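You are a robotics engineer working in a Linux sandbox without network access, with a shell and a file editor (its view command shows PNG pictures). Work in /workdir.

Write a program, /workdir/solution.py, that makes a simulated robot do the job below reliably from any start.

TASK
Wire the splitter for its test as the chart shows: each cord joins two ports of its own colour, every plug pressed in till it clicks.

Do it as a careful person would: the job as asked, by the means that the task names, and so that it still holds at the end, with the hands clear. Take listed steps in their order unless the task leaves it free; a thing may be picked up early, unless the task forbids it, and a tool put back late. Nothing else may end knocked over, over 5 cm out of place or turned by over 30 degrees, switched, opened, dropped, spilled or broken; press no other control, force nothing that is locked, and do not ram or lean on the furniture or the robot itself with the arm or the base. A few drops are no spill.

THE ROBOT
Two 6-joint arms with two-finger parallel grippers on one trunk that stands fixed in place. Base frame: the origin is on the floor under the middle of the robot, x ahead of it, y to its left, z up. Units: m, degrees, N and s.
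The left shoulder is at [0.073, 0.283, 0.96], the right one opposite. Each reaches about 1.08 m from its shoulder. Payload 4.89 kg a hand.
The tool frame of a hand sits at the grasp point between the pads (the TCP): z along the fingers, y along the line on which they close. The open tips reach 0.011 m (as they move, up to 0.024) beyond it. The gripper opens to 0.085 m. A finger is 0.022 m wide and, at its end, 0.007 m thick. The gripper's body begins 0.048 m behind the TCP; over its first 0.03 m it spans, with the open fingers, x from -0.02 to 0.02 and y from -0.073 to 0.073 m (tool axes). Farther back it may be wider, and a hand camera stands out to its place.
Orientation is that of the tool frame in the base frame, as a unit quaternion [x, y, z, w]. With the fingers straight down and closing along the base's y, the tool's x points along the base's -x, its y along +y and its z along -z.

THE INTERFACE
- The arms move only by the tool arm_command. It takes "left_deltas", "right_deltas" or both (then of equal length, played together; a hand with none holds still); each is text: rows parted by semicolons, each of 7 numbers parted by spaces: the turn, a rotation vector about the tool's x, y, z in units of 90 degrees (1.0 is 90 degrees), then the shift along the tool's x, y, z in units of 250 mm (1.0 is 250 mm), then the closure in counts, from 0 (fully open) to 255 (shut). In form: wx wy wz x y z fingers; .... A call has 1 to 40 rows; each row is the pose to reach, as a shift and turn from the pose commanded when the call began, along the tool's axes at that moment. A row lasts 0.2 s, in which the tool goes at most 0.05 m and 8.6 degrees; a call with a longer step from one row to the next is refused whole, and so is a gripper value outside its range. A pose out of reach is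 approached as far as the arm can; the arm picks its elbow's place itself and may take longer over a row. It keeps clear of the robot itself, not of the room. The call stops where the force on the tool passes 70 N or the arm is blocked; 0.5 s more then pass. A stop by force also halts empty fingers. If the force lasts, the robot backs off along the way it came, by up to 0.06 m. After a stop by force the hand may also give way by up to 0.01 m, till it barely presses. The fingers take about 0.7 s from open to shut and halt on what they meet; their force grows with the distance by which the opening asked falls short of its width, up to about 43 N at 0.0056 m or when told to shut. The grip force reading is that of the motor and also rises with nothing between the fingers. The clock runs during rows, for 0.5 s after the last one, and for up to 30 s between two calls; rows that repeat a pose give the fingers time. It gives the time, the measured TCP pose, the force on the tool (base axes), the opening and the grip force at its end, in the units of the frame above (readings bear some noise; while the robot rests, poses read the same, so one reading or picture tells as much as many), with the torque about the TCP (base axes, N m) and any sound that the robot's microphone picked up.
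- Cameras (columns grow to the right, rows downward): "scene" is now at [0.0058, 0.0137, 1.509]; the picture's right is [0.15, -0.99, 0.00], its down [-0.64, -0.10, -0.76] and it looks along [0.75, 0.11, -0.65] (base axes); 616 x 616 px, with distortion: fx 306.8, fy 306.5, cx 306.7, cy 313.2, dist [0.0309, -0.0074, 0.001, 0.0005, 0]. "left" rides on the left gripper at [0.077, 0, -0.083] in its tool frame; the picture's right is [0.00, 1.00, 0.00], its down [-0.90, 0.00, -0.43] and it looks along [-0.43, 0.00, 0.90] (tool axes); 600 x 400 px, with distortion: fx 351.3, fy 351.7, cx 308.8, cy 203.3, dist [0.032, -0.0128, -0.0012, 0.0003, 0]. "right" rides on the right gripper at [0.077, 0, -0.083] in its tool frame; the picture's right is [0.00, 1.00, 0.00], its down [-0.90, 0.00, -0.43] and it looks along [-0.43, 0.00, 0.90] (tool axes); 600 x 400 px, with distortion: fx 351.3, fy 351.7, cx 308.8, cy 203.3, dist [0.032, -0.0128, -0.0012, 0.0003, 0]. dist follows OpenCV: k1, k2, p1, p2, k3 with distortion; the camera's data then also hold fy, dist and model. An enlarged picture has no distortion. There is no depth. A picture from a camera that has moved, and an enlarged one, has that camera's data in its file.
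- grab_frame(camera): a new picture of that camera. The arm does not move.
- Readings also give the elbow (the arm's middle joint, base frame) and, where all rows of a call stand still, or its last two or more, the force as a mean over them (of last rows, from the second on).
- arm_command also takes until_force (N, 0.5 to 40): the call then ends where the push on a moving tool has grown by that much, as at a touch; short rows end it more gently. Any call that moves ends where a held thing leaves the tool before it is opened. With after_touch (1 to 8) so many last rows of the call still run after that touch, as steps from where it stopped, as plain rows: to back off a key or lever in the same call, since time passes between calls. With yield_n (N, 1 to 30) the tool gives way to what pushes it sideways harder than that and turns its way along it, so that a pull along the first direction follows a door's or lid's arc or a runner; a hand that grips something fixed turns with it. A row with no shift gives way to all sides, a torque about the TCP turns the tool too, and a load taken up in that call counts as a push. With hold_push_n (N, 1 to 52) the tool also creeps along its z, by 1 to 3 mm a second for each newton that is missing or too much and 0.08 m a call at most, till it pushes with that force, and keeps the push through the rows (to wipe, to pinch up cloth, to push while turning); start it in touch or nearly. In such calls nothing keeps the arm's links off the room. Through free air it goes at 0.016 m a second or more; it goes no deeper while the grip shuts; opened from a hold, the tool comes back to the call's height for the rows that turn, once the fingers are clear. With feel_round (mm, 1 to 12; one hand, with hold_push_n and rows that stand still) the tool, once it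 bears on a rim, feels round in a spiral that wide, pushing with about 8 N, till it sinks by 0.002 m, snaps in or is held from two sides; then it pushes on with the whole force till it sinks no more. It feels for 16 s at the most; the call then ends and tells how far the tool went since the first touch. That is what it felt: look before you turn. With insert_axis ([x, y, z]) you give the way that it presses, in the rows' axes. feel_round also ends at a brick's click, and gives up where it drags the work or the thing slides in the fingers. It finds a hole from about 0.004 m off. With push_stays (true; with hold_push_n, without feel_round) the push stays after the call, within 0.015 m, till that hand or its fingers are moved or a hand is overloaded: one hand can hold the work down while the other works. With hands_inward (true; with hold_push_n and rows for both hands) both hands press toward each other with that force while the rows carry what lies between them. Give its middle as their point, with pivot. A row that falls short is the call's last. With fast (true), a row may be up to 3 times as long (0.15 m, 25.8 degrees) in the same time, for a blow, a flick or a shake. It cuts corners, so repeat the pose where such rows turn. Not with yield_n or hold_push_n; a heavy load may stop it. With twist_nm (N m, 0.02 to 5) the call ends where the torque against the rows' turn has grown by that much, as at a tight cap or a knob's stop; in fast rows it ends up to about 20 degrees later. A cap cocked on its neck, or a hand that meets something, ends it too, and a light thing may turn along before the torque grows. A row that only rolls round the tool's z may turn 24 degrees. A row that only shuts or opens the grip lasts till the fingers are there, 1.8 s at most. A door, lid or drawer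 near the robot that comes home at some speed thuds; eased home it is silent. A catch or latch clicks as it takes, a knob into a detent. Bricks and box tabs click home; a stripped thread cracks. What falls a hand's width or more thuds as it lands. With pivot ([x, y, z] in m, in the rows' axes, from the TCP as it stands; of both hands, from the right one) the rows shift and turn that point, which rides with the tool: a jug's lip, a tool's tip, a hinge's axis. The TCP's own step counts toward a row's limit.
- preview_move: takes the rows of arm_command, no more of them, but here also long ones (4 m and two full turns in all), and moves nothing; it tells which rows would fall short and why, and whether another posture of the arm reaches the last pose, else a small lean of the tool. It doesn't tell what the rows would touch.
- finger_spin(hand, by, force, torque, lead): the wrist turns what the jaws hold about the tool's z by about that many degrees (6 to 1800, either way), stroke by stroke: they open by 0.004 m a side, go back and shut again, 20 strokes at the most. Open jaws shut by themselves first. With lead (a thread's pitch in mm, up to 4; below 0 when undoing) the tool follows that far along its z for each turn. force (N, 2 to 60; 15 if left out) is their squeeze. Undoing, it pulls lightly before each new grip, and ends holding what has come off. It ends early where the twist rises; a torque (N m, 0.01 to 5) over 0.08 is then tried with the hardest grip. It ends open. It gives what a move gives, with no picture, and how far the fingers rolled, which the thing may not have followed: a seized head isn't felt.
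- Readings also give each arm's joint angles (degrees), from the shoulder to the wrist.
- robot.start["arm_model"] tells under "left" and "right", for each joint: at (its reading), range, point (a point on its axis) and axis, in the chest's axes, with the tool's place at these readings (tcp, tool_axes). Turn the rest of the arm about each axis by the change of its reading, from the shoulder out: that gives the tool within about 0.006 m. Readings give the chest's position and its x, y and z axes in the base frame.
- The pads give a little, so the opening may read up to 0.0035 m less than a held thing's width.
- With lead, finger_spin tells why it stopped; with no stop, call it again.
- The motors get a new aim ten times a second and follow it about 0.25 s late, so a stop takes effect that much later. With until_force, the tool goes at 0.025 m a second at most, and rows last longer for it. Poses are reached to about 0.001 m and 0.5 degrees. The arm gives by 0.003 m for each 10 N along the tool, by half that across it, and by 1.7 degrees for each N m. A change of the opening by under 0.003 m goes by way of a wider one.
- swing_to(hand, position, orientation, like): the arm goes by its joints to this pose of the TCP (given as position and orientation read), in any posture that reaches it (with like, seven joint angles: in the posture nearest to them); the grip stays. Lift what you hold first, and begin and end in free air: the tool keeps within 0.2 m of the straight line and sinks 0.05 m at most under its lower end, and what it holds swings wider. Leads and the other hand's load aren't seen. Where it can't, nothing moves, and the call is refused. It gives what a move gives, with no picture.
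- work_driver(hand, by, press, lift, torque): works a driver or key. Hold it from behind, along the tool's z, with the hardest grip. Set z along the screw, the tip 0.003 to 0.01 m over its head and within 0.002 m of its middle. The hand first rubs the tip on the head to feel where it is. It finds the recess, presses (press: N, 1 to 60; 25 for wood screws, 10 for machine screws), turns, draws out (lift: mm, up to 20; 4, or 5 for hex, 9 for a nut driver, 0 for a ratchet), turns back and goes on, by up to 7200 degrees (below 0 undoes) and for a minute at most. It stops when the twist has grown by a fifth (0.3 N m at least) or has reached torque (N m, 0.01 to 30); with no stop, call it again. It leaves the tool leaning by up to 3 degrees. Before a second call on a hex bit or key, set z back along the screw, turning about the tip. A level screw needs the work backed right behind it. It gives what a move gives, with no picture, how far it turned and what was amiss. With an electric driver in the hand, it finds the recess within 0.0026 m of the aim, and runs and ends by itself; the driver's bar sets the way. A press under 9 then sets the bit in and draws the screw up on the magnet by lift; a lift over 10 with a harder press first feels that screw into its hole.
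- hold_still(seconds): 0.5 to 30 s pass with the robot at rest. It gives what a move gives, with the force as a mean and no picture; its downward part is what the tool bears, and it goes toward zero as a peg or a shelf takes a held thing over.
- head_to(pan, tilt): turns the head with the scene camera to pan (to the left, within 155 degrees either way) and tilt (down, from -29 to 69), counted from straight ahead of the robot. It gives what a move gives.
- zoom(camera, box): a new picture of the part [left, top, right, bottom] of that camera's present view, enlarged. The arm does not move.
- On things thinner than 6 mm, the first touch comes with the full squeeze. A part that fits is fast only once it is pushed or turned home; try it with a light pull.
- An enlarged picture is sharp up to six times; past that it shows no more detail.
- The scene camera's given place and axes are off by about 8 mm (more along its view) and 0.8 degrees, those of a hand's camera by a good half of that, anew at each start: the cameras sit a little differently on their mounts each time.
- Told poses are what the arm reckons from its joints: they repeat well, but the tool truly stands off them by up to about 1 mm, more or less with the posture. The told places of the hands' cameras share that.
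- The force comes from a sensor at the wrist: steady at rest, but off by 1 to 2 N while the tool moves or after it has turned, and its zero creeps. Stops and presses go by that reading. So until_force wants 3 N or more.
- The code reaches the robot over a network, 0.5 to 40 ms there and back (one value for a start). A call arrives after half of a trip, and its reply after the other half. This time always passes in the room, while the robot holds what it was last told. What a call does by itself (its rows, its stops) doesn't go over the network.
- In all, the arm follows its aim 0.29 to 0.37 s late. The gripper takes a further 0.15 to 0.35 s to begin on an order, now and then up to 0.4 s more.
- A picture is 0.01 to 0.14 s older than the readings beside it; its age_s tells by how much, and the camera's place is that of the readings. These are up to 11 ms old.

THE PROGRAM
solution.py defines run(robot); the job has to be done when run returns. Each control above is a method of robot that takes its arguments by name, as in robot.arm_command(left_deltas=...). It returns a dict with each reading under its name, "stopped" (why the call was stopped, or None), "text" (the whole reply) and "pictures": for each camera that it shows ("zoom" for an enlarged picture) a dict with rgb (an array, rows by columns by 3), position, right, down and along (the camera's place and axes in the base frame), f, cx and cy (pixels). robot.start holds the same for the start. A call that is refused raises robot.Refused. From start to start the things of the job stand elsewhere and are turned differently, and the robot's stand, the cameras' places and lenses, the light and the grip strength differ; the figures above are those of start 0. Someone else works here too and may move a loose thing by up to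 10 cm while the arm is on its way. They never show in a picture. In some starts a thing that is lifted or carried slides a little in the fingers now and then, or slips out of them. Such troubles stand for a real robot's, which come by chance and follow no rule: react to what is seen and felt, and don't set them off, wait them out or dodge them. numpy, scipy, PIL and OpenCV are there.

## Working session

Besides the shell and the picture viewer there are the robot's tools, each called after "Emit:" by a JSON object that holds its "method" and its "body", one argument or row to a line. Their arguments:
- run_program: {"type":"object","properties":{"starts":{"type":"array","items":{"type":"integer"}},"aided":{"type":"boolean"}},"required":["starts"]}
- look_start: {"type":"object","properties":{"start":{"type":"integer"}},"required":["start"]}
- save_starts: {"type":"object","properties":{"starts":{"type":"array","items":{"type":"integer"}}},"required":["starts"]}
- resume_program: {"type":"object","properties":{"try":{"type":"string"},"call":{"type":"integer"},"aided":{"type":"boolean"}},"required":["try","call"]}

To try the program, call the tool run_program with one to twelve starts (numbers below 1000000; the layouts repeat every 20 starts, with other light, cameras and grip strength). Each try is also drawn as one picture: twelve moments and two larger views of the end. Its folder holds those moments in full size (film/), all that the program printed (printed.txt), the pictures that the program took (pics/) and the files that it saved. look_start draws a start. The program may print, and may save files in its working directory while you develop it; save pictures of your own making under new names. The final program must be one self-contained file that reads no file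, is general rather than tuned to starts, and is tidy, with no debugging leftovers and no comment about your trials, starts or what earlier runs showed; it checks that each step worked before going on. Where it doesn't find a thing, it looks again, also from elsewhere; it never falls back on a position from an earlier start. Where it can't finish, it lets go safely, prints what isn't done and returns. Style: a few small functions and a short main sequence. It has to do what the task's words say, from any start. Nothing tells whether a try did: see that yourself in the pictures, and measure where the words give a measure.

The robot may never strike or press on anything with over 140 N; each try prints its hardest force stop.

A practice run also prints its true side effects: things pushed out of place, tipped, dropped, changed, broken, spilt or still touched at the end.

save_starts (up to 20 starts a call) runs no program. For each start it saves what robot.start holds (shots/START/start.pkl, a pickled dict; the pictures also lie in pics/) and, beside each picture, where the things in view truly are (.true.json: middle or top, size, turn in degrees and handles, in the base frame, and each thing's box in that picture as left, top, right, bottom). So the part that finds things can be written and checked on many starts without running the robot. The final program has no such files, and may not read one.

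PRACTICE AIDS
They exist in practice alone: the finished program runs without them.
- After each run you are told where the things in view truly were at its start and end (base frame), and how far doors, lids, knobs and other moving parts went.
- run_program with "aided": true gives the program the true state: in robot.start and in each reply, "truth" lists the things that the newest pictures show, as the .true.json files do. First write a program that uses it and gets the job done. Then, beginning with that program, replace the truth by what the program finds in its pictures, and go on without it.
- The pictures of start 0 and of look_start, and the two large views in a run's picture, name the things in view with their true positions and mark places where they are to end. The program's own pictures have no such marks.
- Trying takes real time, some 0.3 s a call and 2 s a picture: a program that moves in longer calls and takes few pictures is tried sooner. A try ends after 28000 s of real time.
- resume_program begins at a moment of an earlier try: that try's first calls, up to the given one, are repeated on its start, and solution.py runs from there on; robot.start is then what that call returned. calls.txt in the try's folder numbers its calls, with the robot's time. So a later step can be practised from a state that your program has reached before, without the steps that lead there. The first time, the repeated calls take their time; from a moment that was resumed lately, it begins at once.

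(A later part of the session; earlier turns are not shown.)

```bash
cd /workdir; cat dev/see.py
```

```text
TABLE_Z, BOX_TOP, MOUTH_Z = 0.740, 0.7885, 0.802
MOUTH = np.array([0.0087, 0.0104])
NARROW, WIDE, BOOT = 0.0084, 0.0100, 0.045
CORD_LENGTH, STEP = 0.42, 0.005
PANELS = {"splitter": (0.1025, 0.167), "meter": (0.1025, 0.154), "source": (0.1025, 0.1065)}
Port = namedtuple("Port", "box colour x y")
PORTS = {"IN A": Port("splitter", "yellow", 0.022, 0.064), "IN B": Port("splitter", "yellow", -0.026, 0.064),
         "OUT 1": Port("splitter", "blue", 0.022, -0.014), "OUT 2": Port("splitter", "orange", 0.022, -0.060),
         "OUT 3": Port("splitter", "green", -0.026, -0.014), "OUT 4": Port("splitter", "brown", -0.026, -0.060),
         "CH 1": Port("meter", "blue", 0.022, 0.056), "CH 2": Port("meter", "orange", 0.022, 0.010),
         "CH 3": Port("meter", "green", -0.026, 0.056), "CH 4": Port("meter", "brown", -0.026, 0.010),
         "1310": Port("source", "yellow", 0.022, -0.024), "1550": Port("source", "yellow", -0.026, -0.024)}
HUES = {"yellow": (46, 14), "green": (130, 40), "blue": (226, 35), "orange": (19, 15), "brown": (21, 15)}
BODIES = {"meter": "orange", "source": "blue"}


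def alike(colour, other):
    return abs(HUES[colour][0] - HUES[other][0]) < 5


class View:
    """A picture, white-balanced, with its camera's pose corrected by the camera's mounting error."""

    def __init__(self, picture, mount=np.eye(4), grey=np.full(3, 100.0)):
        self.told = frame(picture["position"], picture["along"], np.asarray(picture["right"]))
        self.pose = self.told @ mount
        self.eye = self.pose[:3, 3]
        self.focal = np.array([picture["f"], picture.get("fy", picture["f"])])
        self.centre = np.array([picture["cx"], picture["cy"]])
        self.dist = picture.get("dist", np.zeros(5))
        self.rgb = (picture["rgb"] / grey).astype(np.float32)
        self.tints = {}

    def pixels(self, points):
        local = (np.asarray(points) - self.eye) @ self.pose[:3, :3]
        xy = np.clip(local[..., :2] / np.maximum(local[..., 2:], 1e-3), -1.5, 1.5)
        x, y = xy[..., :1], xy[..., 1:]
        k1, k2, p1, p2, k3 = self.dist
        r2 = x * x + y * y
        xy = xy * (1 + r2 * (k1 + r2 * (k2 + r2 * k3))) + 2 * xy * (p1 * y + p2 * x) + r2 * np.array([p2, p1])
        return xy * self.focal + self.centre

    def sample(self, image, points, outside=0.0):
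        uv = self.pixels(points)
        flat = uv.reshape(-1, 2).T[::-1]
        if image.ndim == 3:
            return np.stack([self.sample(image[..., c], points, outside) for c in range(3)], -1)
        return ndimage.map_coordinates(image, flat, order=1, cval=outside).reshape(uv.shape[:-1])

    def shows(self, points, border=0):
        uv = self.pixels(points)
        return ((uv >= border) & (uv < np.array(self.rgb.shape[1::-1]) - border)).all(-1)

    def tint(self, colour=None):
        """How much (0 to 1) each pixel has this colour, or any colour."""
        if colour not in self.tints:
            hue, saturation, value = cv2.split(cv2.cvtColor(cv2.GaussianBlur(self.rgb, (0, 0), 0.7), cv2.COLOR_RGB2HSV))
            tint = np.clip((saturation * value / (value + 0.15) - 0.17) / 0.33, 0, 1)
            if colour:
                middle, width = HUES[colour]
                tint *= np.clip((width - np.abs((hue - middle + 180) % 360 - 180)) / 4 + 0.5, 0, 1)
            self.tints[colour] = tint
        return self.tints[colour]

    def strands(self, colour):
        """The tint of thin things; NaN over broad faces of that colour and over the camera's own fingers."""
        if ("thin", colour) not in self.tints:
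            tint = self.tint(colour)
            size = int(0.014 * self.focal[0] * -self.pose[2, 2] / (self.eye[2] - MOUTH_Z))
            broad = ndimage.grey_opening(tint, size) > 0.5
            y, x = (np.indices(tint.shape) - self.centre[::-1, None, None]) / self.focal[0]
            fingers = (y > 0.13) & (np.abs(x) < np.maximum(0.2, 1.2 * y - 0.1))
            self.tints["thin", colour] = np.where(broad | fingers, np.nan, tint)
        return self.tints["thin", colour]


def grid(pose, x_range, y_range, step):
    x, y = np.meshgrid(np.arange(x_range[0], x_range[1] + step / 2, step),
                       np.arange(y_range[0], y_range[1] + step / 2, step), indexing="ij")
    return apply(pose, np.stack([x, y, 0 * x], -1))


def level(x, y, z, yaw=0.0):
    return frame([x, y, z], UP, heading(yaw))


def table_grey(picture):
    view = View(picture, grey=np.ones(3))
    points = grid(level(0, 0, TABLE_Z), (0.62, 0.82), (-0.5, 0.5), 0.005)
    return np.median(view.sample(view.rgb, points[view.shows(points, 2)]), 0)


def box_mean(image, size, step):
    return cv2.blur(image, tuple(int(round(s / step / 2)) * 2 + 1 for s in size[::-1]))


def mouth_contrast(value, step):
    """How much darker a mouth-sized patch is than its rim."""
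    inner, outer = MOUTH - 0.0015, MOUTH + 0.002
    inside = box_mean(value, inner, step)
    rim = (box_mean(value, outer, step) * outer.prod() - inside * inner.prod()) / (outer.prod() - inner.prod())
    return 1 - (inside + 0.1) / (rim + 0.1)


def spot_box(view, box, around=(0.9, 0.0), within=(0.14, 0.5)):
    """(match up to 1, pose) of a box, from the edges of its white panel and the colours of its ports."""
    step, half = 0.001, np.add(within, 0.12)
    points = grid(level(*around, BOX_TOP), (-half[0], half[0]), (-half[1], half[1]), step)
    white = ndimage.grey_closing(view.sample(view.rgb.min(2), points), 5)
    white = np.where(view.shows(points, 1), np.log(white + 0.2), np.nan)
    own = [port for port in PORTS.values() if port.box == box]
    tints = {colour: box_mean(view.sample(view.tint(colour), points + 0.007 * UP), (0.014, 0.014), step)
             for colour in {port.colour for port in own}}
    rim = np.array([point for t in np.linspace(-0.9, 0.9, 10) for point in ((1, t), (-1, t), (t, 1), (t, -1))])

    def cells(offsets):
        return np.round(offsets / step).astype(int) @ [white.shape[1], 1]

    def match(middles, yaw, margin):
        def read(image, offsets):
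            return image.ravel()[middles[:, None] + cells(offsets @ turn(UP, yaw)[:2, :2].T)]

        inside, outside = (read(white, rim * PANELS[box] / 2 + np.trunc(rim) * d) for d in (-margin, margin))
        border = np.nan_to_num(np.clip((inside - outside) / 0.4, -1, 1)).mean(1)
        ports = np.mean([np.minimum(read(tints[p.colour], np.array([[p.x, p.y]]))[:, 0] / 0.3, 1) for p in own], 0)
        return border * (0.3 + 0.7 * ports)

    place, yaw = around, 0
    for span, pitch, turns in ((within, 0.004, np.arange(-45, 46, 3)), ((0.006, 0.006), step, np.arange(-4, 4.1, 0.5))):
        places = grid(level(*place, 0), (-span[0], span[0]), (-span[1], span[1]), pitch).reshape(-1, 3)[:, :2]
        scores = np.array([match(cells(places - points[0, 0, :2]), yaw + by, 0.0005 + pitch) for by in turns])
        best = np.nonzero(scores > scores.max() - (0.03 if pitch == step else 1e-6))
        yaw, place = yaw + np.median(turns[best[0]]), np.median(places[best[1]], 0)
    return scores.max(), level(*place, MOUTH_Z, yaw)


def beside_box(box, pose, points):
    """Distance of points from a box's outline, seen from above; negative inside."""
    over = np.abs(apply(inv(pose), points)[..., :2]) - np.array(PANELS[box]) / 2 - 0.004
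    return norm(np.maximum(over, 0), axis=-1) + np.minimum(over.max(-1), 0)


def port_pose(boxes, name):
    port = PORTS[name]
    return boxes[port.box] @ level(port.x, port.y, 0)


def find_mouth(view, port, reach=0.006):
    """The middle of a port's mouth near the expected pose, on that pose's level; None if it isn't clear."""
    step, half = 0.0002, reach + 0.008
    points = grid(port, (-half, half), (-half, half), step)
    value = view.sample(view.rgb.max(2), points)
    contrast = mouth_contrast(value, step)
    edge = int(0.008 / step)
    i, j = np.add(np.unravel_index(contrast[edge:-edge, edge:-edge].argmax(), contrast[edge:-edge, edge:-edge].shape), edge)
    if contrast[i, j] < 0.12 or not view.shows(points[i - 35:i + 36:70, j - 35:j + 36:70]).all():
        return None
    middle, pixel = [], norm(port[:3, 3] - view.eye) / view.focal[0]
    for axis, profile in enumerate((np.median(value[i - 38:i + 39, j - 15:j + 16], 1),
                                    np.median(value[i - 12:i + 13, j - 38:j + 39], 0))):
        sides = []
        for outward in (profile[38::-1], profile[38:]):
            rim = int(MOUTH[axis] / 2 / step)
            dark, top = np.median(outward[:rim - 5]), rim - 5 + outward[rim - 5:rim + 7].argmax()
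            bar = dark + 0.4 * (outward[top] - dark)
            k = top - np.argmax(outward[top::-1] < bar)
            sides.append(step * (k + (bar - outward[k]) / max(outward[k + 1] - outward[k], 1e-6)))
        if not -max(0.0012, 3 * pixel) < sum(sides) - MOUTH[axis] < 0.0008:
            return None
        middle.append((sides[1] - sides[0]) / 2)
    return points[i, j] + port[:3, :2] @ middle


def small_motion(six):
    pose = np.eye(4)
    pose[:3, :3] = Rotation.from_rotvec(six[3:]).as_matrix()
    pose[:3, 3] = six[:3]
    return pose


def adjust(views, boxes, reach):
    """Fits both cameras' mounts and the boxes' poses to the mouths seen in (hand, view) pairs.

    Gives the mounts, the poses and, for each mouth that agrees, the hand that saw it.
    """
    sightings = [(hand, view, name, find_mouth(view, port_pose(boxes, name), reach))
                 for hand, view in views for name in PORTS if view.shows(port_pose(boxes, name)[:3, 3])]
    sightings = [s for s in sightings if s[3] is not None]
    if not sightings:
        return dict.fromkeys(SIDE, np.eye(4)), boxes, []
    told = np.array([view.told for _, view, _, _ in sightings])
    seen = np.array([apply(inv(view.pose), point) for _, view, _, point in sightings])
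    spread = np.r_[np.tile([0.004] * 3 + [0.008] * 3, 2), np.tile([0.02, 0.02, 0.1], len(boxes)), 0.001]

    def unpack(v):
        mounts = {hand: small_motion(v[6 * k:6 * k + 6]) for k, hand in enumerate(SIDE)}
        moves = v[12:-1].reshape(-1, 3)
        return mounts, {box: boxes[box] @ small_motion([x, y, v[-1], 0, 0, yaw]) for box, (x, y, yaw) in zip(boxes, moves)}

    def errors(v):
        mounts, moved = unpack(v)
        places = {name: port_pose(moved, name)[:, 3] for name in PORTS}
        cameras = told @ np.array([mounts[s[0]] for s in sightings])
        local = np.einsum("nij,nj->ni", inv(cameras), [places[s[2]] for s in sightings])
        return np.r_[(local[:, :2] - seen[:, :2] * local[:, 2:3] / seen[:, 2:]).ravel() / 0.0003, v / spread]

    fit = least_squares(errors, 0 * spread, x_scale=spread, loss="cauchy", f_scale=reach / 0.0015)
    good = np.hypot(*fit.fun[:2 * len(sightings)].reshape(-1, 2).T) < 3
    return *unpack(fit.x), [s[0] for s, ok in zip(sightings, good) if ok]


def block(wide, narrow, front, rear):
    return np.array(list(itertools.product((-narrow / 2, narrow / 2), (-wide / 2, wide / 2), (front, rear))))


def cone(*rings):
    return np.array([radius * heading(a) + s * UP for s, radius in rings for a in range(0, 360, 30)])


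PLUG_PARTS = [block(0.0091, 0.0074, 0, 0.0093), block(WIDE, NARROW, 0.0093, 0.0268), cone((0.0268, 0.0034), (0.0445, 0.002))]
CORD_STUB = cone((0.043, 0.003), (0.06, 0.003))


def likeness(view, colour, noses, axes):
    """How well (up to 1) plugs with these nose points and rearward axes match the picture."""
    rays = noses - view.eye
    rays /= norm(rays, axis=-1, keepdims=True)
    across = np.cross(axes, rays)
    sine = np.maximum(norm(across, axis=-1, keepdims=True), 0.3)
    across, overhang = across / sine, 4.5 * np.sqrt(1 - np.minimum(sine, 1) ** 2) / sine

    def tint(along, aside, lead=0):
        points = [noses + (axes * (s + lead) + across * t) / 1000 for s in along for t in aside]
        return view.sample(view.tint(colour), np.array(points)).mean(0)

    nose, body, boot = tint((2, 6), (-2.5, 2.5)), tint((10, 15, 20, 25), (-3, 3)), tint((31, 36, 41, 46), (0,))
    ahead = tint((-2.5, -5), (-2.5, 2.5), -overhang[..., :1])
    flanks = tint((3, 13, 23), (-9, 9)) + tint((33, 38, 43), (-5, 5), overhang[..., :1])
    return (nose + body) * 0.4 + boot * 0.2 - 0.3 * ahead - 0.35 * flanks


def brightness(view, colour, plug):
    """Red of a plug's body over the grey around it: it tells orange from brown."""
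    patch = grid(level(*apply(plug, [0, 0, 0.015])), (-0.025, 0.025), (-0.025, 0.025), 0.002)
    grey = view.sample(view.rgb, patch)[view.shows(patch) & (view.sample(view.tint(), patch) < 0.1)]
    body = grid(frame(plug[:3, 3], UP, plug[:3, 2]), (0.003, 0.025), (-0.002, 0.002), 0.001) + 0.004 * UP
    return np.percentile(view.sample(view.rgb[..., 0], body), 70) / np.percentile(grey[:, 0], 65)


def spot_plugs(view, colour, points):
    """(likeness, pose) of the plugs of this colour that lie level with their middle near the points."""
    offsets = np.array([[0, 0, 0]] + [0.0025 * heading(a) for a in range(0, 360, 60)])
    points = points[view.sample(view.tint(colour), points) > 0.6]
    points = points[view.sample(view.tint(colour), points + offsets[:, None]).mean(0) > 0.7]
    if not len(points):
        return []
    axes = heading(np.arange(0, 360, 6))
    noses = points[:, None] - 0.014 * axes
    scores = likeness(view, colour, noses, np.broadcast_to(axes, noses.shape))
    found = []
    while scores.max() > 0.5:
        i, j = np.unravel_index(scores.argmax(), scores.shape)
        plug = frame(noses[i, j], axes[j], np.cross(UP, axes[j]))
        if colour not in ("orange", "brown") or (brightness(view, colour, plug) > 1.75) == (colour == "orange"):
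            found.append((scores[i, j], plug))
        local = apply(inv(plug), points)
        scores[(np.abs(local[:, 0]) < 0.007) & (np.abs(local[:, 2] - 0.018) < 0.024)] = 0
    return found


def outline(view, plug):
    """Points of the plug's silhouette (in the plug's frame) with their outward normals in the picture."""
    solids = [apply(plug, part) for part in PLUG_PARTS + [CORD_STUB]]
    flat = [view.pixels(solid).astype(np.float32) for solid in solids]
    hulls = [cv2.convexHull(f, returnPoints=False)[:, 0] for f in flat]
    points, normals = [], []
    for k, part in enumerate(PLUG_PARTS):
        for a, b in zip(hulls[k], np.roll(hulls[k], -1)):
            count = int(norm(part[a] - part[b]) / 0.0012)
            normal = unit((flat[k][b] - flat[k][a])[::-1] * [1, -1] + 1e-9)
            for t in (np.arange(count) + 0.5) / max(count, 1):
                at = tuple(map(float, flat[k][a] + t * (flat[k][b] - flat[k][a])))
                if all(cv2.pointPolygonTest(f[h], at, True) < -2 for n, (f, h) in enumerate(zip(flat, hulls)) if n != k):
                    points.append(part[a] + t * (part[b] - part[a]))
                    normals.append(normal)
    return np.reshape(points, (-1, 3)), np.reshape(normals, (-1, 2))


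def edges(view, colour, plug, reach):
    """Silhouette points, their normals, the colour edges found near them (pixels) and metres per pixel."""
    points, normals = outline(view, plug)
    scale = norm(plug[:3, 3] - view.eye) / view.focal[0]
    shifts = np.linspace(-reach, reach, 41)
    spots = view.pixels(apply(plug, points))[:, None] + normals[:, None] * shifts[:, None] / scale
    half = normals[:, None] * max(0.0004 / scale, 1.5)
    inside, outside = (ndimage.map_coordinates(view.tint(colour), np.moveaxis(spots + d, -1, 0)[::-1], order=1, mode="nearest")
                       for d in (-half, half))
    drop = np.maximum(inside - outside, 0)
    best = (drop * np.exp(-0.5 * (shifts / reach) ** 2)).argmax(1)
    weight = drop ** 2 * (np.abs(shifts - shifts[best, None]) < 2.5 * norm(half[:1]) * scale) + 1e-9
    found = (spots * weight[..., None]).sum(1) / weight.sum(1)[:, None]
    clear = drop.max(1, initial=0) > 0.35
    return points[clear], normals[clear], found[clear], scale, len(points)


def fit_plug(views, colour, guess, spread):
    """Pose of a plug from its silhouettes, and the share of the silhouette that agrees.

    spread: how far off the guess may be (m along, degrees about its axes).
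    """
    middle = level(0, 0, 0.016)
    spread = np.r_[spread[:3], np.radians(spread[3:]), np.full(3 * len(views), 0.0003)]
    v = 0 * spread

    def placed(v, k=None):
        pose = guess @ middle @ small_motion(v[:6]) @ inv(middle)
        return pose if k is None else shifted(pose, v[6 + 3 * k:9 + 3 * k])

    def misses(v):
        return np.concatenate([((view.pixels(apply(placed(v, k), points)) - found) * normals).sum(1) * scale
                               for k, (view, (points, normals, found, scale, _)) in enumerate(zip(views, seen))])

    for reach in (0.004, 0.003, 0.002, 0.0012, 0.0008):
        seen = [edges(view, colour, placed(v, k), reach) for k, view in enumerate(views)]
        for _ in range(3):
            miss = misses(v)
            slopes = np.array([misses(v + d) - miss for d in np.diag(spread * 0.01)]).T * 100
            weights = 1 / (0.0005 ** 2 * (1 + (miss / (0.3 * reach)) ** 2) ** 2)
            normal = (slopes.T * weights) @ slopes + np.eye(len(v))
            v = v - spread * np.linalg.solve(normal, (slopes.T * weights) @ miss + v / spread)
    return placed(v), (np.abs(misses(v)) < 0.0005).sum() / max(sum(s[4] for s in seen), 20)


def best_fit(views, colour, guesses, spread):
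    """The best fit from any of the guesses; the first is preferred."""
    fits = [fit_plug(views, colour, guess, np.array(spread)) for guess in guesses]
    return max(fits, key=lambda fit: fit[1] + 0.05 * (fit is fits[0]))


def fit_held(views, colour, plug, normal):
    """Fits a plug that may have slid and turned between pads with this normal."""
    slides = grid(frame([0, 0, 0], normal, plug[:3, 2]), (-0.008, 0.008), (-0.008, 0.008), 0.001).reshape(-1, 3)
    guesses = []
    for degrees in range(-28, 29, 4):
        turned = swung(plug, middle_of(plug), normal, degrees)
        noses, axes = turned[:3, 3] + slides, np.broadcast_to(turned[:3, 2], slides.shape)
        scores = sum(likeness(view, colour, noses, axes) for view in views) - 10 * norm(slides, axis=1) - abs(degrees) / 400
        guesses.append((scores.max(), shifted(turned, slides[scores.argmax()])))
    guesses = [guess for _, guess in sorted(guesses, key=lambda g: -g[0])[:2]]
    stiff = np.abs(plug[:3, :3].T @ normal)
    return best_fit(views, colour, [plug] + guesses, np.r_[0.002 - 0.001 * stiff, 2 + 4 * stiff])


def middle_of(plug):
    return apply(plug, [0, 0, 0.018])


def floor_of(point):
    """The height of the surface over which a thing at this point lies."""
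    return TABLE_Z if point[2] < BOX_TOP else BOX_TOP


def box_distance(boxes, points):
    return np.min([beside_box(box, pose, points) for box, pose in boxes.items()], 0)


def behind_box(boxes, eye, points):
    """Whether a box hides these points from the eye."""
    depth = BOX_TOP - points[..., 2:]
    crossing = points + (eye - points) * depth / (eye[2] - points[..., 2:])
    return (depth[..., 0] > 0) & (box_distance(boxes, crossing) < -0.002)


def presence(views, boxes, colour, points):
    """How surely (0 to 1) a cord or plug of this colour is at the points, by the views that can tell."""
    votes = np.array([np.where(view.shows(points) & ~behind_box(boxes, view.eye, points),
                               view.sample(view.strands(colour), points), np.nan) for view in views])
    return np.nansum(votes, 0) / np.maximum(np.isfinite(votes).sum(0) + 0.2, 2.5)


def fixture(boxes, colour, points):
    """Whether points are in the table or a box, or on a port or a box's rim of a like colour."""
    height = points[..., 2]
    fixed = (height < TABLE_Z) | (height < BOX_TOP) & (box_distance(boxes, points) < 0)
    for box in (box for box, tint in BODIES.items() if alike(tint, colour)):
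        fixed |= (np.abs(beside_box(box, boxes[box], points) + 0.002) < 0.006) & (height < BOX_TOP + 0.005)
    for name in (name for name, port in PORTS.items() if alike(port.colour, colour)):
        fixed |= norm(points - port_pose(boxes, name)[:3, 3] + 0.009 * UP, axis=-1) < 0.015
    return fixed


def trace_cord(views, boxes, colour, plug, length):
    """Points along a plug's cord, from its boot on, for as far as the views show it (a beam search in space)."""
    bends = np.array([[0, 0]] + [size * heading(a)[:2] for size, count in ((0.17, 6), (0.35, 12), (0.6, 14))
                                 for a in np.arange(count) * 360 / count])
    paths, scores = apply(plug, np.outer([BOOT - STEP, BOOT], UP))[None], np.zeros(1)
    best = (0, paths[0])
    for _ in range(int(length / STEP)):
        ahead = (paths[:, -1] - paths[:, -2]) / STEP
        aside = np.cross(ahead, np.eye(3)[np.abs(ahead).argmin(1)])
        aside /= norm(aside, axis=1, keepdims=True)
        ways = ahead[:, None] + bends @ np.stack([aside, np.cross(ahead, aside)], 1)
        points = paths[:, -1:] + STEP * ways / norm(ways, axis=2, keepdims=True)
        gain = presence(views, boxes, colour, points) * ~fixture(boxes, colour, points) - 0.45
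        totals, points = (scores[:, None] + gain - 0.8 * (bends ** 2).sum(1)).ravel(), points.reshape(-1, 3)
        order = np.argsort(-totals)
        order = order[np.sort(np.unique(np.round(points[order] / 0.002), axis=0, return_index=True)[1])][:120]
        paths = np.concatenate([paths[order // len(bends)], points[order, None]], 1)
        scores = totals[order] - (norm(paths[:, :-4] - paths[:, -1:], axis=2) < STEP).any(1)
        best = max(best, (scores.max(), paths[scores.argmax()]), key=lambda b: b[0])
        if scores.max() < best[0] - 5:
            break
    return best[1][1:]


def clutter(views, boxes, colour, point, along):
    """The share of the fingers' room, from this point up, that holds more than one cord or plug of this colour."""
    room = grid(frame(point, UP, along), (-0.012, 0.012), (-0.016, 0.016), 0.001)
    room = room + np.arange(0, 0.022, 0.003)[:, None, None, None] * UP
    taken = [(presence(views, boxes, other, room) > 0.72) & (np.abs(np.arange(-16, 17)) > 8 * alike(other, colour))
             for other in HUES if other != "brown"]
    return np.any(taken, (0, 1)).mean()
```

```bash
cd /workdir; sed -n 1,440p dev/job.py
```

```text
CHART = [("1310", "IN A"), ("CH 1", "OUT 1"), ("CH 2", "OUT 2"), ("CH 4", "OUT 4"), ("CH 3", "OUT 3"), ("1550", "IN B")]
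OTHER_END = {a: b for ends in CHART for a, b in (ends, ends[::-1])}
AJAR, OPEN, SHUT = 200, 170, 255
SEAT_DEPTH = 0.0087
HANGING = 1.18  # the height of a held plug at which the far one hangs clear of the table
NOSE, REAR = 0.0, 0.028  # how far behind a plug's tip the fingers take it from the table
LOW, HIGH = 0.0025, 0.004  # the fingertips' height over the table: where it is bare, and where cords lie flat on it
FLIP = np.diag([-1.0, -1.0, 1.0, 1.0])
Grasp = namedtuple("Grasp", "cost hand pose lean end")


class Trouble(Exception):
    """A step didn't work."""


class BoxLost(Trouble):
    """A box may not be where it was."""


def pointing_down(x, y, z, yaw=180):
    return frame([x, y, z], -UP, heading(yaw))


def looking(target, distance, yaw, pitch):
    """Tool pose whose camera looks at the target, leaning by pitch from the vertical."""
    along = np.sin(np.radians(pitch)) * heading(yaw) - np.cos(np.radians(pitch)) * UP
    pose = frame([0, 0, 0], turn(heading(yaw + 90), CAMERA_TILT - pitch) @ -UP, -heading(yaw))
    return shifted(pose, target - distance * along - pose[:3, :3] @ CAMERA_AT)


def parked(hand):
    return pointing_down(0.55, 0.40 * SIDE[hand], 1.0)


def lookouts(side):
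    return [pointing_down(0.67, 0.19 * side, 1.0),
            looking(np.array([0.76, 0.08 * side, TABLE_Z]), 0.33, -30 * side, 35),
            looking(np.array([0.84, 0.2 * side, TABLE_Z]), 0.33, 0, 25),
            looking(np.array([0.72, 0.36 * side, TABLE_Z]), 0.33, 20 * side, 20)]


class Cell:
    """The robot, with what has been learnt about its cameras and the work."""

    def __init__(self, robot):
        self.robot, self.state = robot, robot.start
        self.closure = dict.fromkeys(SIDE, AJAR)
        self.mounts = dict.fromkeys(SIDE, np.eye(4))
        self.lenses = {hand: (View(robot.start["pictures"][hand]), self.pose(hand)) for hand in SIDE}
        self.head = View(robot.start["pictures"]["scene"])
        self.grey, self.boxes, self.chart = {}, {}, None
        self.held = {}  # hand: pose of the plug in its tool frame
        self.trail = None  # a point on the table that the held cord leads to
        self.awkward = []  # places where taking a plug has been tried
        self.seated, self.heard = set(), set()

    def pose(self, hand):
        pose = np.eye(4)
        pose[:3, :3] = Rotation.from_quat(self.state[hand + "_orientation"]).as_matrix()
        pose[:3, 3] = self.state[hand + "_position"]
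        return pose

    def plug(self, hand):
        return self.pose(hand) @ self.held[hand]

    def rows(self, hand, poses):
        steps = inv(self.pose(hand)) @ np.array(poses)
        rows = np.c_[Rotation.from_matrix(steps[:, :3, :3]).as_rotvec(degrees=True) / 90, steps[:, :3, 3] / 0.25]
        return "; ".join(" ".join(f"{v:.5f}" for v in row) + f" {self.closure[hand]}" for row in rows)

    def play(self, routes, **options):
        """Plays each hand's poses; tells why it stopped early, if it did."""
        count = max(map(len, routes.values()))
        for first in range(0, count, 40):
            deltas = {hand + "_deltas": self.rows(hand, [route[min(k, len(route) - 1)] for k in range(count)[first:first + 40]])
                      for hand, route in routes.items()}
            try:
                self.state = self.robot.arm_command(**deltas, **options)
            except self.robot.Refused as refusal:
                raise Trouble(f"a move was refused: {refusal}")
            self.heard |= {sound for sound in ("snap", "pop") if sound in str(self.state.get("heard"))}
            if self.state["stopped"]:
                return self.state["stopped"]
        return None

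    def route(self, hand, goals, step):
        poses = [self.pose(hand)]
        for goal in goals:
            leg = path(hand, poses[-1], goal, step)
            if leg is None:
                raise Trouble(f"the {hand} hand has no way to its goal")
            poses += leg
        return poses[1:]

    def kept_apart(self, routes):
        """The routes, played together or else one after the other, so that the arms don't meet."""
        for waiting in (None, *routes):
            timed = {hand: [self.pose(hand)] * len(routes.get(OTHER[hand], ())) * (hand == waiting) + route
                     for hand, route in routes.items()}
            left, right = ([arm_balls(hand, pose) for pose in [self.pose(hand)] + timed.get(hand, [])] for hand in SIDE)
            gaps = [gap(left[min(k, len(left) - 1)], right[min(k, len(right) - 1)]) for k in range(max(len(left), len(right)))]
            if min(gaps) > min(gaps[0] - 0.003, 0.003 if len(routes) == 1 else 0.03):
                return timed
        raise Trouble("the arms are in each other's way")

    def move(self, hand, *goals, other=None, step=0.04):
        """Moves a hand through the goals, and the other hand to its goal."""
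        targets = {hand: goals} if other is None else {hand: goals, OTHER[hand]: [other]}
        stop = self.play(self.kept_apart({name: self.route(name, goals, step) for name, goals in targets.items()}))
        if stop or norm(self.pose(hand)[:3, 3] - goals[-1][:3, 3]) > 0.012:
            raise Trouble(stop or f"the {hand} hand fell short of its goal")

    def feel(self, hand, *goals, force=6, slack=0.003):
        """Moves slowly and stops at a touch, which may only come within slack of the last goal."""
        self.play({hand: self.route(hand, goals, 0.005)}, until_force=force)
        if norm(self.pose(hand)[:3, 3] - goals[-1][:3, 3]) > slack:
            raise Trouble(f"something is in the way of the {hand} hand")

    def fingers(self, hand, closure):
        self.closure[hand] = closure
        if closure != SHUT:
            self.held.pop(hand, None)
        self.play({hand: [self.pose(hand)]})
        return self.state[hand + "_opening"]

    def picture(self, hand):
        picture = self.robot.grab_frame(camera=hand)["pictures"][hand]
        if hand not in self.grey:
            self.grey[hand] = table_grey(picture)
        return picture

    def view(self, hand, picture=None):
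        picture = picture or self.picture(hand)
        return View(picture, self.mounts[hand], self.grey[hand])

    def close_up(self, hand, point, radius):
        """An enlarged view of the space within this radius of a point."""
        lens, tool = self.lenses[hand]
        point = apply(tool @ inv(self.pose(hand)), point)
        size = np.array(lens.rgb.shape[1::-1])
        half = np.clip(radius * lens.focal[0] / norm(point - lens.eye) / size[1], 1 / 12, 1 / 2) * size
        middle = np.clip(lens.pixels(point), half, size - half)
        box = [int(v) for v in np.r_[middle - half, middle + half]]
        return self.view(hand, self.robot.zoom(camera=hand, box=box)["pictures"]["zoom"])

    def head_view(self, points):
        """An enlarged view of these points through the head's camera."""
        uv = np.clip(self.head.pixels(points).reshape(-1, 2), 0, self.head.rgb.shape[1::-1])
        picture = self.robot.zoom(camera="scene", box=[int(v) for v in np.r_[uv.min(0), uv.max(0)]])["pictures"]["zoom"]
        return View(picture, grey=table_grey(picture))


def clearance(cell, hand, pose):
    """Least distance of an arm from the boxes, their ports and plugs, the chart and (the fingers aside) the table."""
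    arm = arm_balls(hand, pose)
    balls = np.vstack([arm, placed_balls(pose, FINGER_BALLS)])
    above = np.maximum(balls[:, 2] - BOX_TOP, 0)
    boxes = min((np.hypot(np.maximum(beside_box(box, place, balls[:, :3]), 0), above) - balls[:, 3]).min()
                for box, place in cell.boxes.items())
    posts = [[*(port_pose(cell.boxes, name)[:3, 3] + height * UP), 0.008] for name in PORTS
             for height in ((-0.006, 0.006, 0.018, 0.03, 0.042) if name in cell.seated else (-0.006,))]
    chart = cell.chart + 0.15 * (balls[:, 2] - TABLE_Z) - balls[:, 0] - balls[:, 3]
    return min(boxes, gap(balls, np.array(posts)), chart.min(), (arm[:, 2] - arm[:, 3]).min() - TABLE_Z)


def passable(cell, hand, stops, other=None, room=0.015):
    """Whether a hand can go through these poses, clear of its joints' stops, the work and the other arm."""
    other = arm_balls(OTHER[hand], parked(OTHER[hand]) if other is None else other)
    if any(joint_margin(hand, pose) < 2 for pose in stops[1:]):
        return False
    legs = [path(hand, start, goal, 0.05, 15) for start, goal in zip(stops, stops[1:])]
    return all(legs) and all(joint_margin(hand, pose) > 0 and gap(arm_balls(hand, pose), other) > 0.01
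                             and clearance(cell, hand, pose) > room for pose in itertools.chain(*legs))


def go_to_one(cell, hand, poses):
    """Moves a hand to the first of these poses that it can get to; tells whether there was one."""
    pose = next((p for p in poses if passable(cell, hand, [cell.pose(hand), p], cell.pose(OTHER[hand]))), None)
    if pose is not None:
        cell.move(hand, pose)
    return pose is not None


def find_boxes(cell):
    """Finds the three boxes from one viewpoint after another; gives the pictures."""
    pictures, found = [], dict.fromkeys(PANELS, (0, None))
    for y, distance, pitch in ((0.18, 0.33, 35), (0.24, 0.30, 45), (0.2, 0.38, 25)):
        poses = [looking(np.array([0.9, y * side, MOUTH_Z]), distance, 0, pitch) for side in SIDE.values()]
        cell.move("left", poses[0], other=poses[1])
        for hand in SIDE:
            pictures.append((hand, cell.picture(hand)))
            for box in PANELS:
                found[box] = max(found[box], spot_box(cell.view(*pictures[-1]), box), key=lambda f: f[0])
        if min(match for match, _ in found.values()) > 0.75:
            break
    if min(match for match, _ in found.values()) < 0.6:
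        raise Trouble("the three boxes weren't found")
    cell.boxes = {box: pose for box, (_, pose) in found.items()}
    return pictures


def tour(cell, hand, outer, distance):
    """Pictures of the ports on this hand's side, taken from all round."""
    cell.move(OTHER[hand], parked(OTHER[hand]))
    target, pictures = (cell.boxes["splitter"] + port_pose(cell.boxes, outer))[:3, 3] / 2, []
    target[1] = max(target[1] * SIDE[hand], 0.05) * SIDE[hand]
    for yaw, pitch in ((45, 30), (25, 50), (0, 25), (-20, 52), (-45, 30), (-75, 35)):
        pose = looking(target, distance, yaw * SIDE[hand], pitch)
        if joint_margin(hand, pose) > 3:
            cell.move(hand, pose)
            pictures.append((hand, cell.picture(hand)))
    return pictures


def calibrate(cell):
    """Measures the boxes and the cameras' mounts from the ports, seen from several sides."""
    cell.move("left", lookouts(1)[0], other=lookouts(-1)[0])
    for hand in SIDE:
        cell.picture(hand)
    for distance in (0.23, 0.21, 0.25):
        pictures = find_boxes(cell) + tour(cell, "left", "1310", distance) + tour(cell, "right", "CH 2", distance)
        for reach in (0.012, 0.004, 0.002):
            cell.mounts, cell.boxes, seen = adjust([(shot[0], cell.view(*shot)) for shot in pictures], cell.boxes, reach)
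        cell.chart = np.median([pose[0, 3] for pose in cell.boxes.values()]) + 0.073
        if min(map(seen.count, SIDE)) >= 15:
            return
        cell.move("right", parked("right"))
    raise Trouble("the ports couldn't be measured")


def track_box(cell, view, box):
    """Follows a box that has been moved; tells whether the view shows it."""
    match, pose = spot_box(view, box, cell.boxes[box][:2, 3], (0.11, 0.11))
    moved = norm(pose[:2, 3] - cell.boxes[box][:2, 3]) > 0.004 or angle_between(pose, cell.boxes[box]) > 2.5
    if moved and match > 0.65:
        cell.boxes[box] = pose
    return match > (0.65 if moved else 0.4)


def resting_places(cell):
    """Points all over the table and the boxes, at the height of the middle of a plug that lies there."""
    points = grid(level(0, 0, WIDE / 2), (0.56, 1.0), (-0.6, 0.6), 0.0015)
    outside = box_distance(cell.boxes, points)
    return (points + np.where(outside < 0, BOX_TOP, TABLE_Z)[..., None] * UP)[np.abs(outside) > 0.003]


def sight_plugs(cell, view, colour, points):
    """(likeness, pose) of the plugs that a view shows, leaving out ports, seated plugs and places behind boxes."""
    posts = np.array([port_pose(cell.boxes, name)[:3, 3] + height * UP for name, port in PORTS.items() if alike(port.colour, colour)
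                      for height in ((-0.008, 0.005, 0.018) if name in cell.seated else (-0.008,))])
    for score, plug in spot_plugs(view, colour, points):
        apart = norm(np.cross(posts - view.eye, unit(view.eye - middle_of(plug))), axis=1).min()
        if apart > 0.013 and not behind_box(cell.boxes, view.eye, middle_of(plug)):
            yield score, plug


def find_plugs(cell, colour, count):
    """The loose plugs of a colour, best match first; looks from elsewhere till there are enough."""
    points, sightings = resting_places(cell), []
    for left, right, bar in zip(lookouts(1), lookouts(-1), (0.85, 0.8, 0.72, 0.55)):
        cell.move("left", left, other=right)
        for view in map(cell.view, SIDE):
            sightings += [(*sighting, view) for sighting in sight_plugs(cell, view, colour, points)]
        ranked, plugs = [], []
        for score, plug, view in sightings:
            confirmed = any(other is not view and norm(middle_of(p) - middle_of(plug)) < 0.006 for _, p, other in sightings)
            ranked.append((score - (0 if confirmed else 0.35 if box_distance(cell.boxes, middle_of(plug)) < 0.01 else 0.03), plug))
        for score, plug in sorted(ranked, key=lambda s: -s[0]):
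            if score > bar and all(norm(middle_of(plug) - middle_of(p)) > 0.014 for p in plugs):
                plugs.append(plug)
        if len(plugs) >= count:
            break
    return plugs[:count]


def survey(cell, back, front):
    """Views from all sides of the space between two points."""
    views = []
    for hand, side in SIDE.items():
        cell.move(OTHER[hand], parked(OTHER[hand]))
        for share, yaw, pitch in ((1, -90, 45), (0.5, -90, 60), (0, -60, 60), (0.5, -25, 58), (0.8, 0, 20)):
            target = back + share * (front - back)
            if go_to_one(cell, hand, [looking(target, distance, yaw * side, pitch) for distance in (0.36, 0.31, 0.42)]):
                views.append(cell.view(hand))
    cell.move("right", parked("right"))
    return views


def seat_of(cell, name):
    """The pose of a plug that is seated in this port."""
    return shifted(port_pose(cell.boxes, name), -SEAT_DEPTH * UP)


def follow_cord(cell, name):
    """Views of the cord that is seated in this port, and points along it from there on."""
    seat = seat_of(cell, name)
    views = survey(cell, apply(seat, 0.065 * UP), np.array([0.76, 0.7 * seat[1, 3], TABLE_Z + 0.02]))
    return views, trace_cord(views, cell.boxes, PORTS[name].colour, seat, CORD_LENGTH + 0.035)


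def ends_in(trace, plug):
    """Whether the far part of a traced cord runs into this plug's boot."""
    far = trace[int(0.75 * CORD_LENGTH / STEP):]
    return len(far) > 0 and all(norm(far - apply(plug, s * UP), axis=1).min() < 0.007 for s in (0.03, BOOT))


def plugs_for(cell, name):
    """The loose plugs that may go into this port. Cords of one colour are told apart by following them."""
    colour = PORTS[name].colour
    free = [other for other, port in PORTS.items() if port.colour == colour and other not in cell.seated]
    plugs = find_plugs(cell, colour, len(free))
    if set(free) - {name, OTHER_END[name]}:
        begun = [port for port in [name] + free if OTHER_END[port] in cell.seated]
        if begun:
            trace = follow_cord(cell, OTHER_END[begun[0]])[1]
            own = [plug for plug in plugs if ends_in(trace, plug)]
            return own if begun[0] == name else [plug for plug in plugs if own and plug is not own[0]]
    return plugs


def top_grasps(cell, hand, point, along, lift, leans, pitches=(0,)):
    """The grasps from above on a thing at this point, closing across this direction, the tips lift or more off its floor."""
    floor, along = floor_of(point), unit(along * [1, 1, 0])
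    tip, across, grasps = np.r_[point[:2], floor], np.cross(UP, along), []
    for way, lean, pitch in itertools.product((-1, 1), leans, pitches):
        pose = swung(swung(frame(tip + TIP * UP, -UP, way * along), tip, along, lean), tip, across, pitch)
        pose = shifted(pose, max(lift, point[2] - floor - 0.004, 0.0005 + np.abs(pose[2, :2]) @ [0.011, 0.015]) * UP)
        margin = min(joint_margin(hand, pose), joint_margin(hand, shifted(pose, 0.12 * UP)))
        for aside in (0, 0.0025, -0.0025) if margin > 2 else ():
            moved = shifted(pose, aside * across)
            room = min(clearance(cell, hand, shifted(moved, rise * UP)) for rise in (0, 0.02))
            if room > 0.0003:
                cost = (abs(lean) + abs(pitch)) / 15 + abs(aside) * 200 - min(margin, 15) / 30 - min(room, 0.004) * 200
                grasps.append(Grasp(cost + 0.1 * way + 500 * lift, hand, moved, lean, None))
                break
    return grasps


def rear_hold(lean, s=0.017):
    """The tool's pose in a plug's frame when it holds the body across its wide side, leaning off the cord."""
    pose = frame([0, 0, 0], turn([0, 1, 0], -lean) @ -UP, heading(180))
    return shifted(pose, s * UP - pose[:3, :3] @ [0.005, 0, TIP])


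def nose_hold(edge):
    """The tool's pose in a plug's frame when it holds the nose across its narrow side, up to this edge."""
    return frame([0, 0.005 - TIP, edge - 0.011], heading(90), -UP)


def squarely(width, end):
    """Whether the fingers' opening shows a grip across the nose's narrow side or the rear's wide side."""
    return 0.0068 < width < NARROW + 0.00055 if end == NOSE else abs(width - WIDE) < 0.0008


def lean_for(cell, hand, name):
    """The least lean with which this hand reaches a port, or None."""
    for lean in (30, 36, 42):
        pose = port_pose(cell.boxes, name) @ rear_hold(lean)
        if min(joint_margin(hand, shifted(pose, rise * UP)) for rise in (-0.015, 0.1)) > 2:
            return lean
    return None


def plug_grasps(cell, name, plug, lifts):
    """Grasps on a lying plug that lead to this port. They keep off the corners, where the fingers would jam.

    A plug taken by its nose is pressed in by the other hand, one taken by its rear by the same hand.
    lifts: for each end that may be taken, how high the fingertips have to stay.
    """
    grasps = []
    for hand, (end, lift) in itertools.product(SIDE, lifts.items()):
        lean = lean_for(cell, OTHER[hand] if end == NOSE else hand, name)
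        for grasp in top_grasps(cell, hand, apply(plug, end * UP), plug[:3, 2], lift, (0, 8, -8, 15, -15)) if lean else ():
            roll = np.degrees(np.arccos(min(abs(grasp.pose[:3, 1] @ plug[:3, 0]), 1)))
            margin = 50 - roll if end == NOSE else roll - 50
            if margin > 6:
                grasps.append(grasp._replace(cost=grasp.cost + max(28 - margin, 0) / 8 + lean / 6, end=end))
    return grasps


def choose_grasp(cell, name, plugs):
    """(plug, grasp) for the plug that can best be taken, however it is rolled, or None."""
    options = [(grasp.cost / 2 + 30 * grasp.end + 0.4 * SIDE[grasp.hand] * plug[1, 2], plug, grasp)
               for plug in plugs if all(norm(middle_of(plug) - place) > 0.01 for place in cell.awkward) for roll in (0, 90)
               for grasp in plug_grasps(cell, name, swung(plug, plug[:3, 3], plug[:3, 2], roll), {NOSE: LOW, REAR: LOW})]
    return min(options, key=lambda option: option[0])[1:] if options else None


def study_plug(cell, hand, colour, plug, views):
    """Adds a close view of a lying plug and measures the plug anew, with its roll."""
    views.append(cell.close_up(hand, middle_of(plug), 0.04))
    around = grid(level(*middle_of(plug)), (-0.012, 0.012), (-0.012, 0.012), 0.001).reshape(-1, 3)
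    rear = unit(plug[:3, 2] * [1, 1, 0])
    spotted = [p for _, p in spot_plugs(views[-1], colour, around) if p[:3, 2] @ rear > 0.7]
    plug, _ = best_fit(views, colour, [plug] + spotted[:1], [0.002, 0.002, 0.002, 4, 4, 3])
    rolled = [swung(plug, plug[:3, 3], plug[:3, 2], roll) for roll in range(0, 180, 30)]
    plug, share = best_fit(views, colour, rolled, [0.001, 0.001, 0.001, 3, 3, 12])
    if share < 0.4:
        raise Trouble(f"the {colour} plug isn't where it was seen")
    return plug


def approach(cell, grasp, colour, plug):
    """Brings a hand over a lying plug, measuring it from three sides; gives its pose and how its ends can be taken."""
    hand, views, along = grasp.hand, [], unit(grasp.pose[:3, 0] * [1, 1, 0])
    cell.closure[hand] = AJAR
    cell.move(hand, shifted(grasp.pose, 0.15 * UP), other=parked(OTHER[hand]))
    for leans, pitches in (((30, 18, 0), (0, -15)), ((-30, -18, 0), (22, 12, 0))):
        above = frame(middle_of(plug) + 0.11 * UP - 0.02 * along, -UP, along)
        if go_to_one(cell, hand, [swung(swung(above, plug[:3, 3], np.cross(UP, along), pitch), plug[:3, 3], along, lean)
                                  for lean in leans for pitch in pitches]):
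            plug = study_plug(cell, hand, colour, plug, views)
    cell.move(hand, shifted(grasp.pose, 0.1 * UP))
    plug, lifts = study_plug(cell, hand, colour, plug, views), {}
    for end, (lift, height) in itertools.product((NOSE, REAR), ((HIGH, 0.0065), (LOW, 0.002))):
        point = apply(plug, end * UP)
        if clutter(views, cell.boxes, colour, np.r_[point[:2], floor_of(point) + height], plug[:3, 2]) < 0.02:
            lifts[end] = lift
    return plug, lifts


def grip(cell, grasp, plug):
    """Lowers a hand and shuts it on a plug; if the grip isn't square, opens it again. Gives the width felt."""
    hand = grasp.hand
    cell.move(hand, shifted(backed(grasp.pose, 0.017), 0.035 * UP))
    cell.feel(hand, backed(grasp.pose, 0.017), grasp.pose, force=4)
    width = cell.fingers(hand, SHUT)
    if squarely(width, grasp.end):
        seen = inv(cell.pose(hand)) @ plug
        held = frame(seen[:3, 3] * [1, 0, 1], seen[:3, 2] * [1, 0, 1], heading(90))
        cell.held[hand] = swung(held, held[:3, 3], held[:3, 2], 0 if grasp.end == NOSE else 90)
    else:
        cell.fingers(hand, AJAR)
        cell.move(hand, backed(grasp.pose, 0.017), shifted(backed(grasp.pose, 0.017), 0.035 * UP), step=0.02)
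    return width


def pick_up(cell, name, plug, grasp):
    """Takes a lying plug by the end that suits its roll and lifts it; gives the grasp."""
    colour, failed = PORTS[name].colour, []
```

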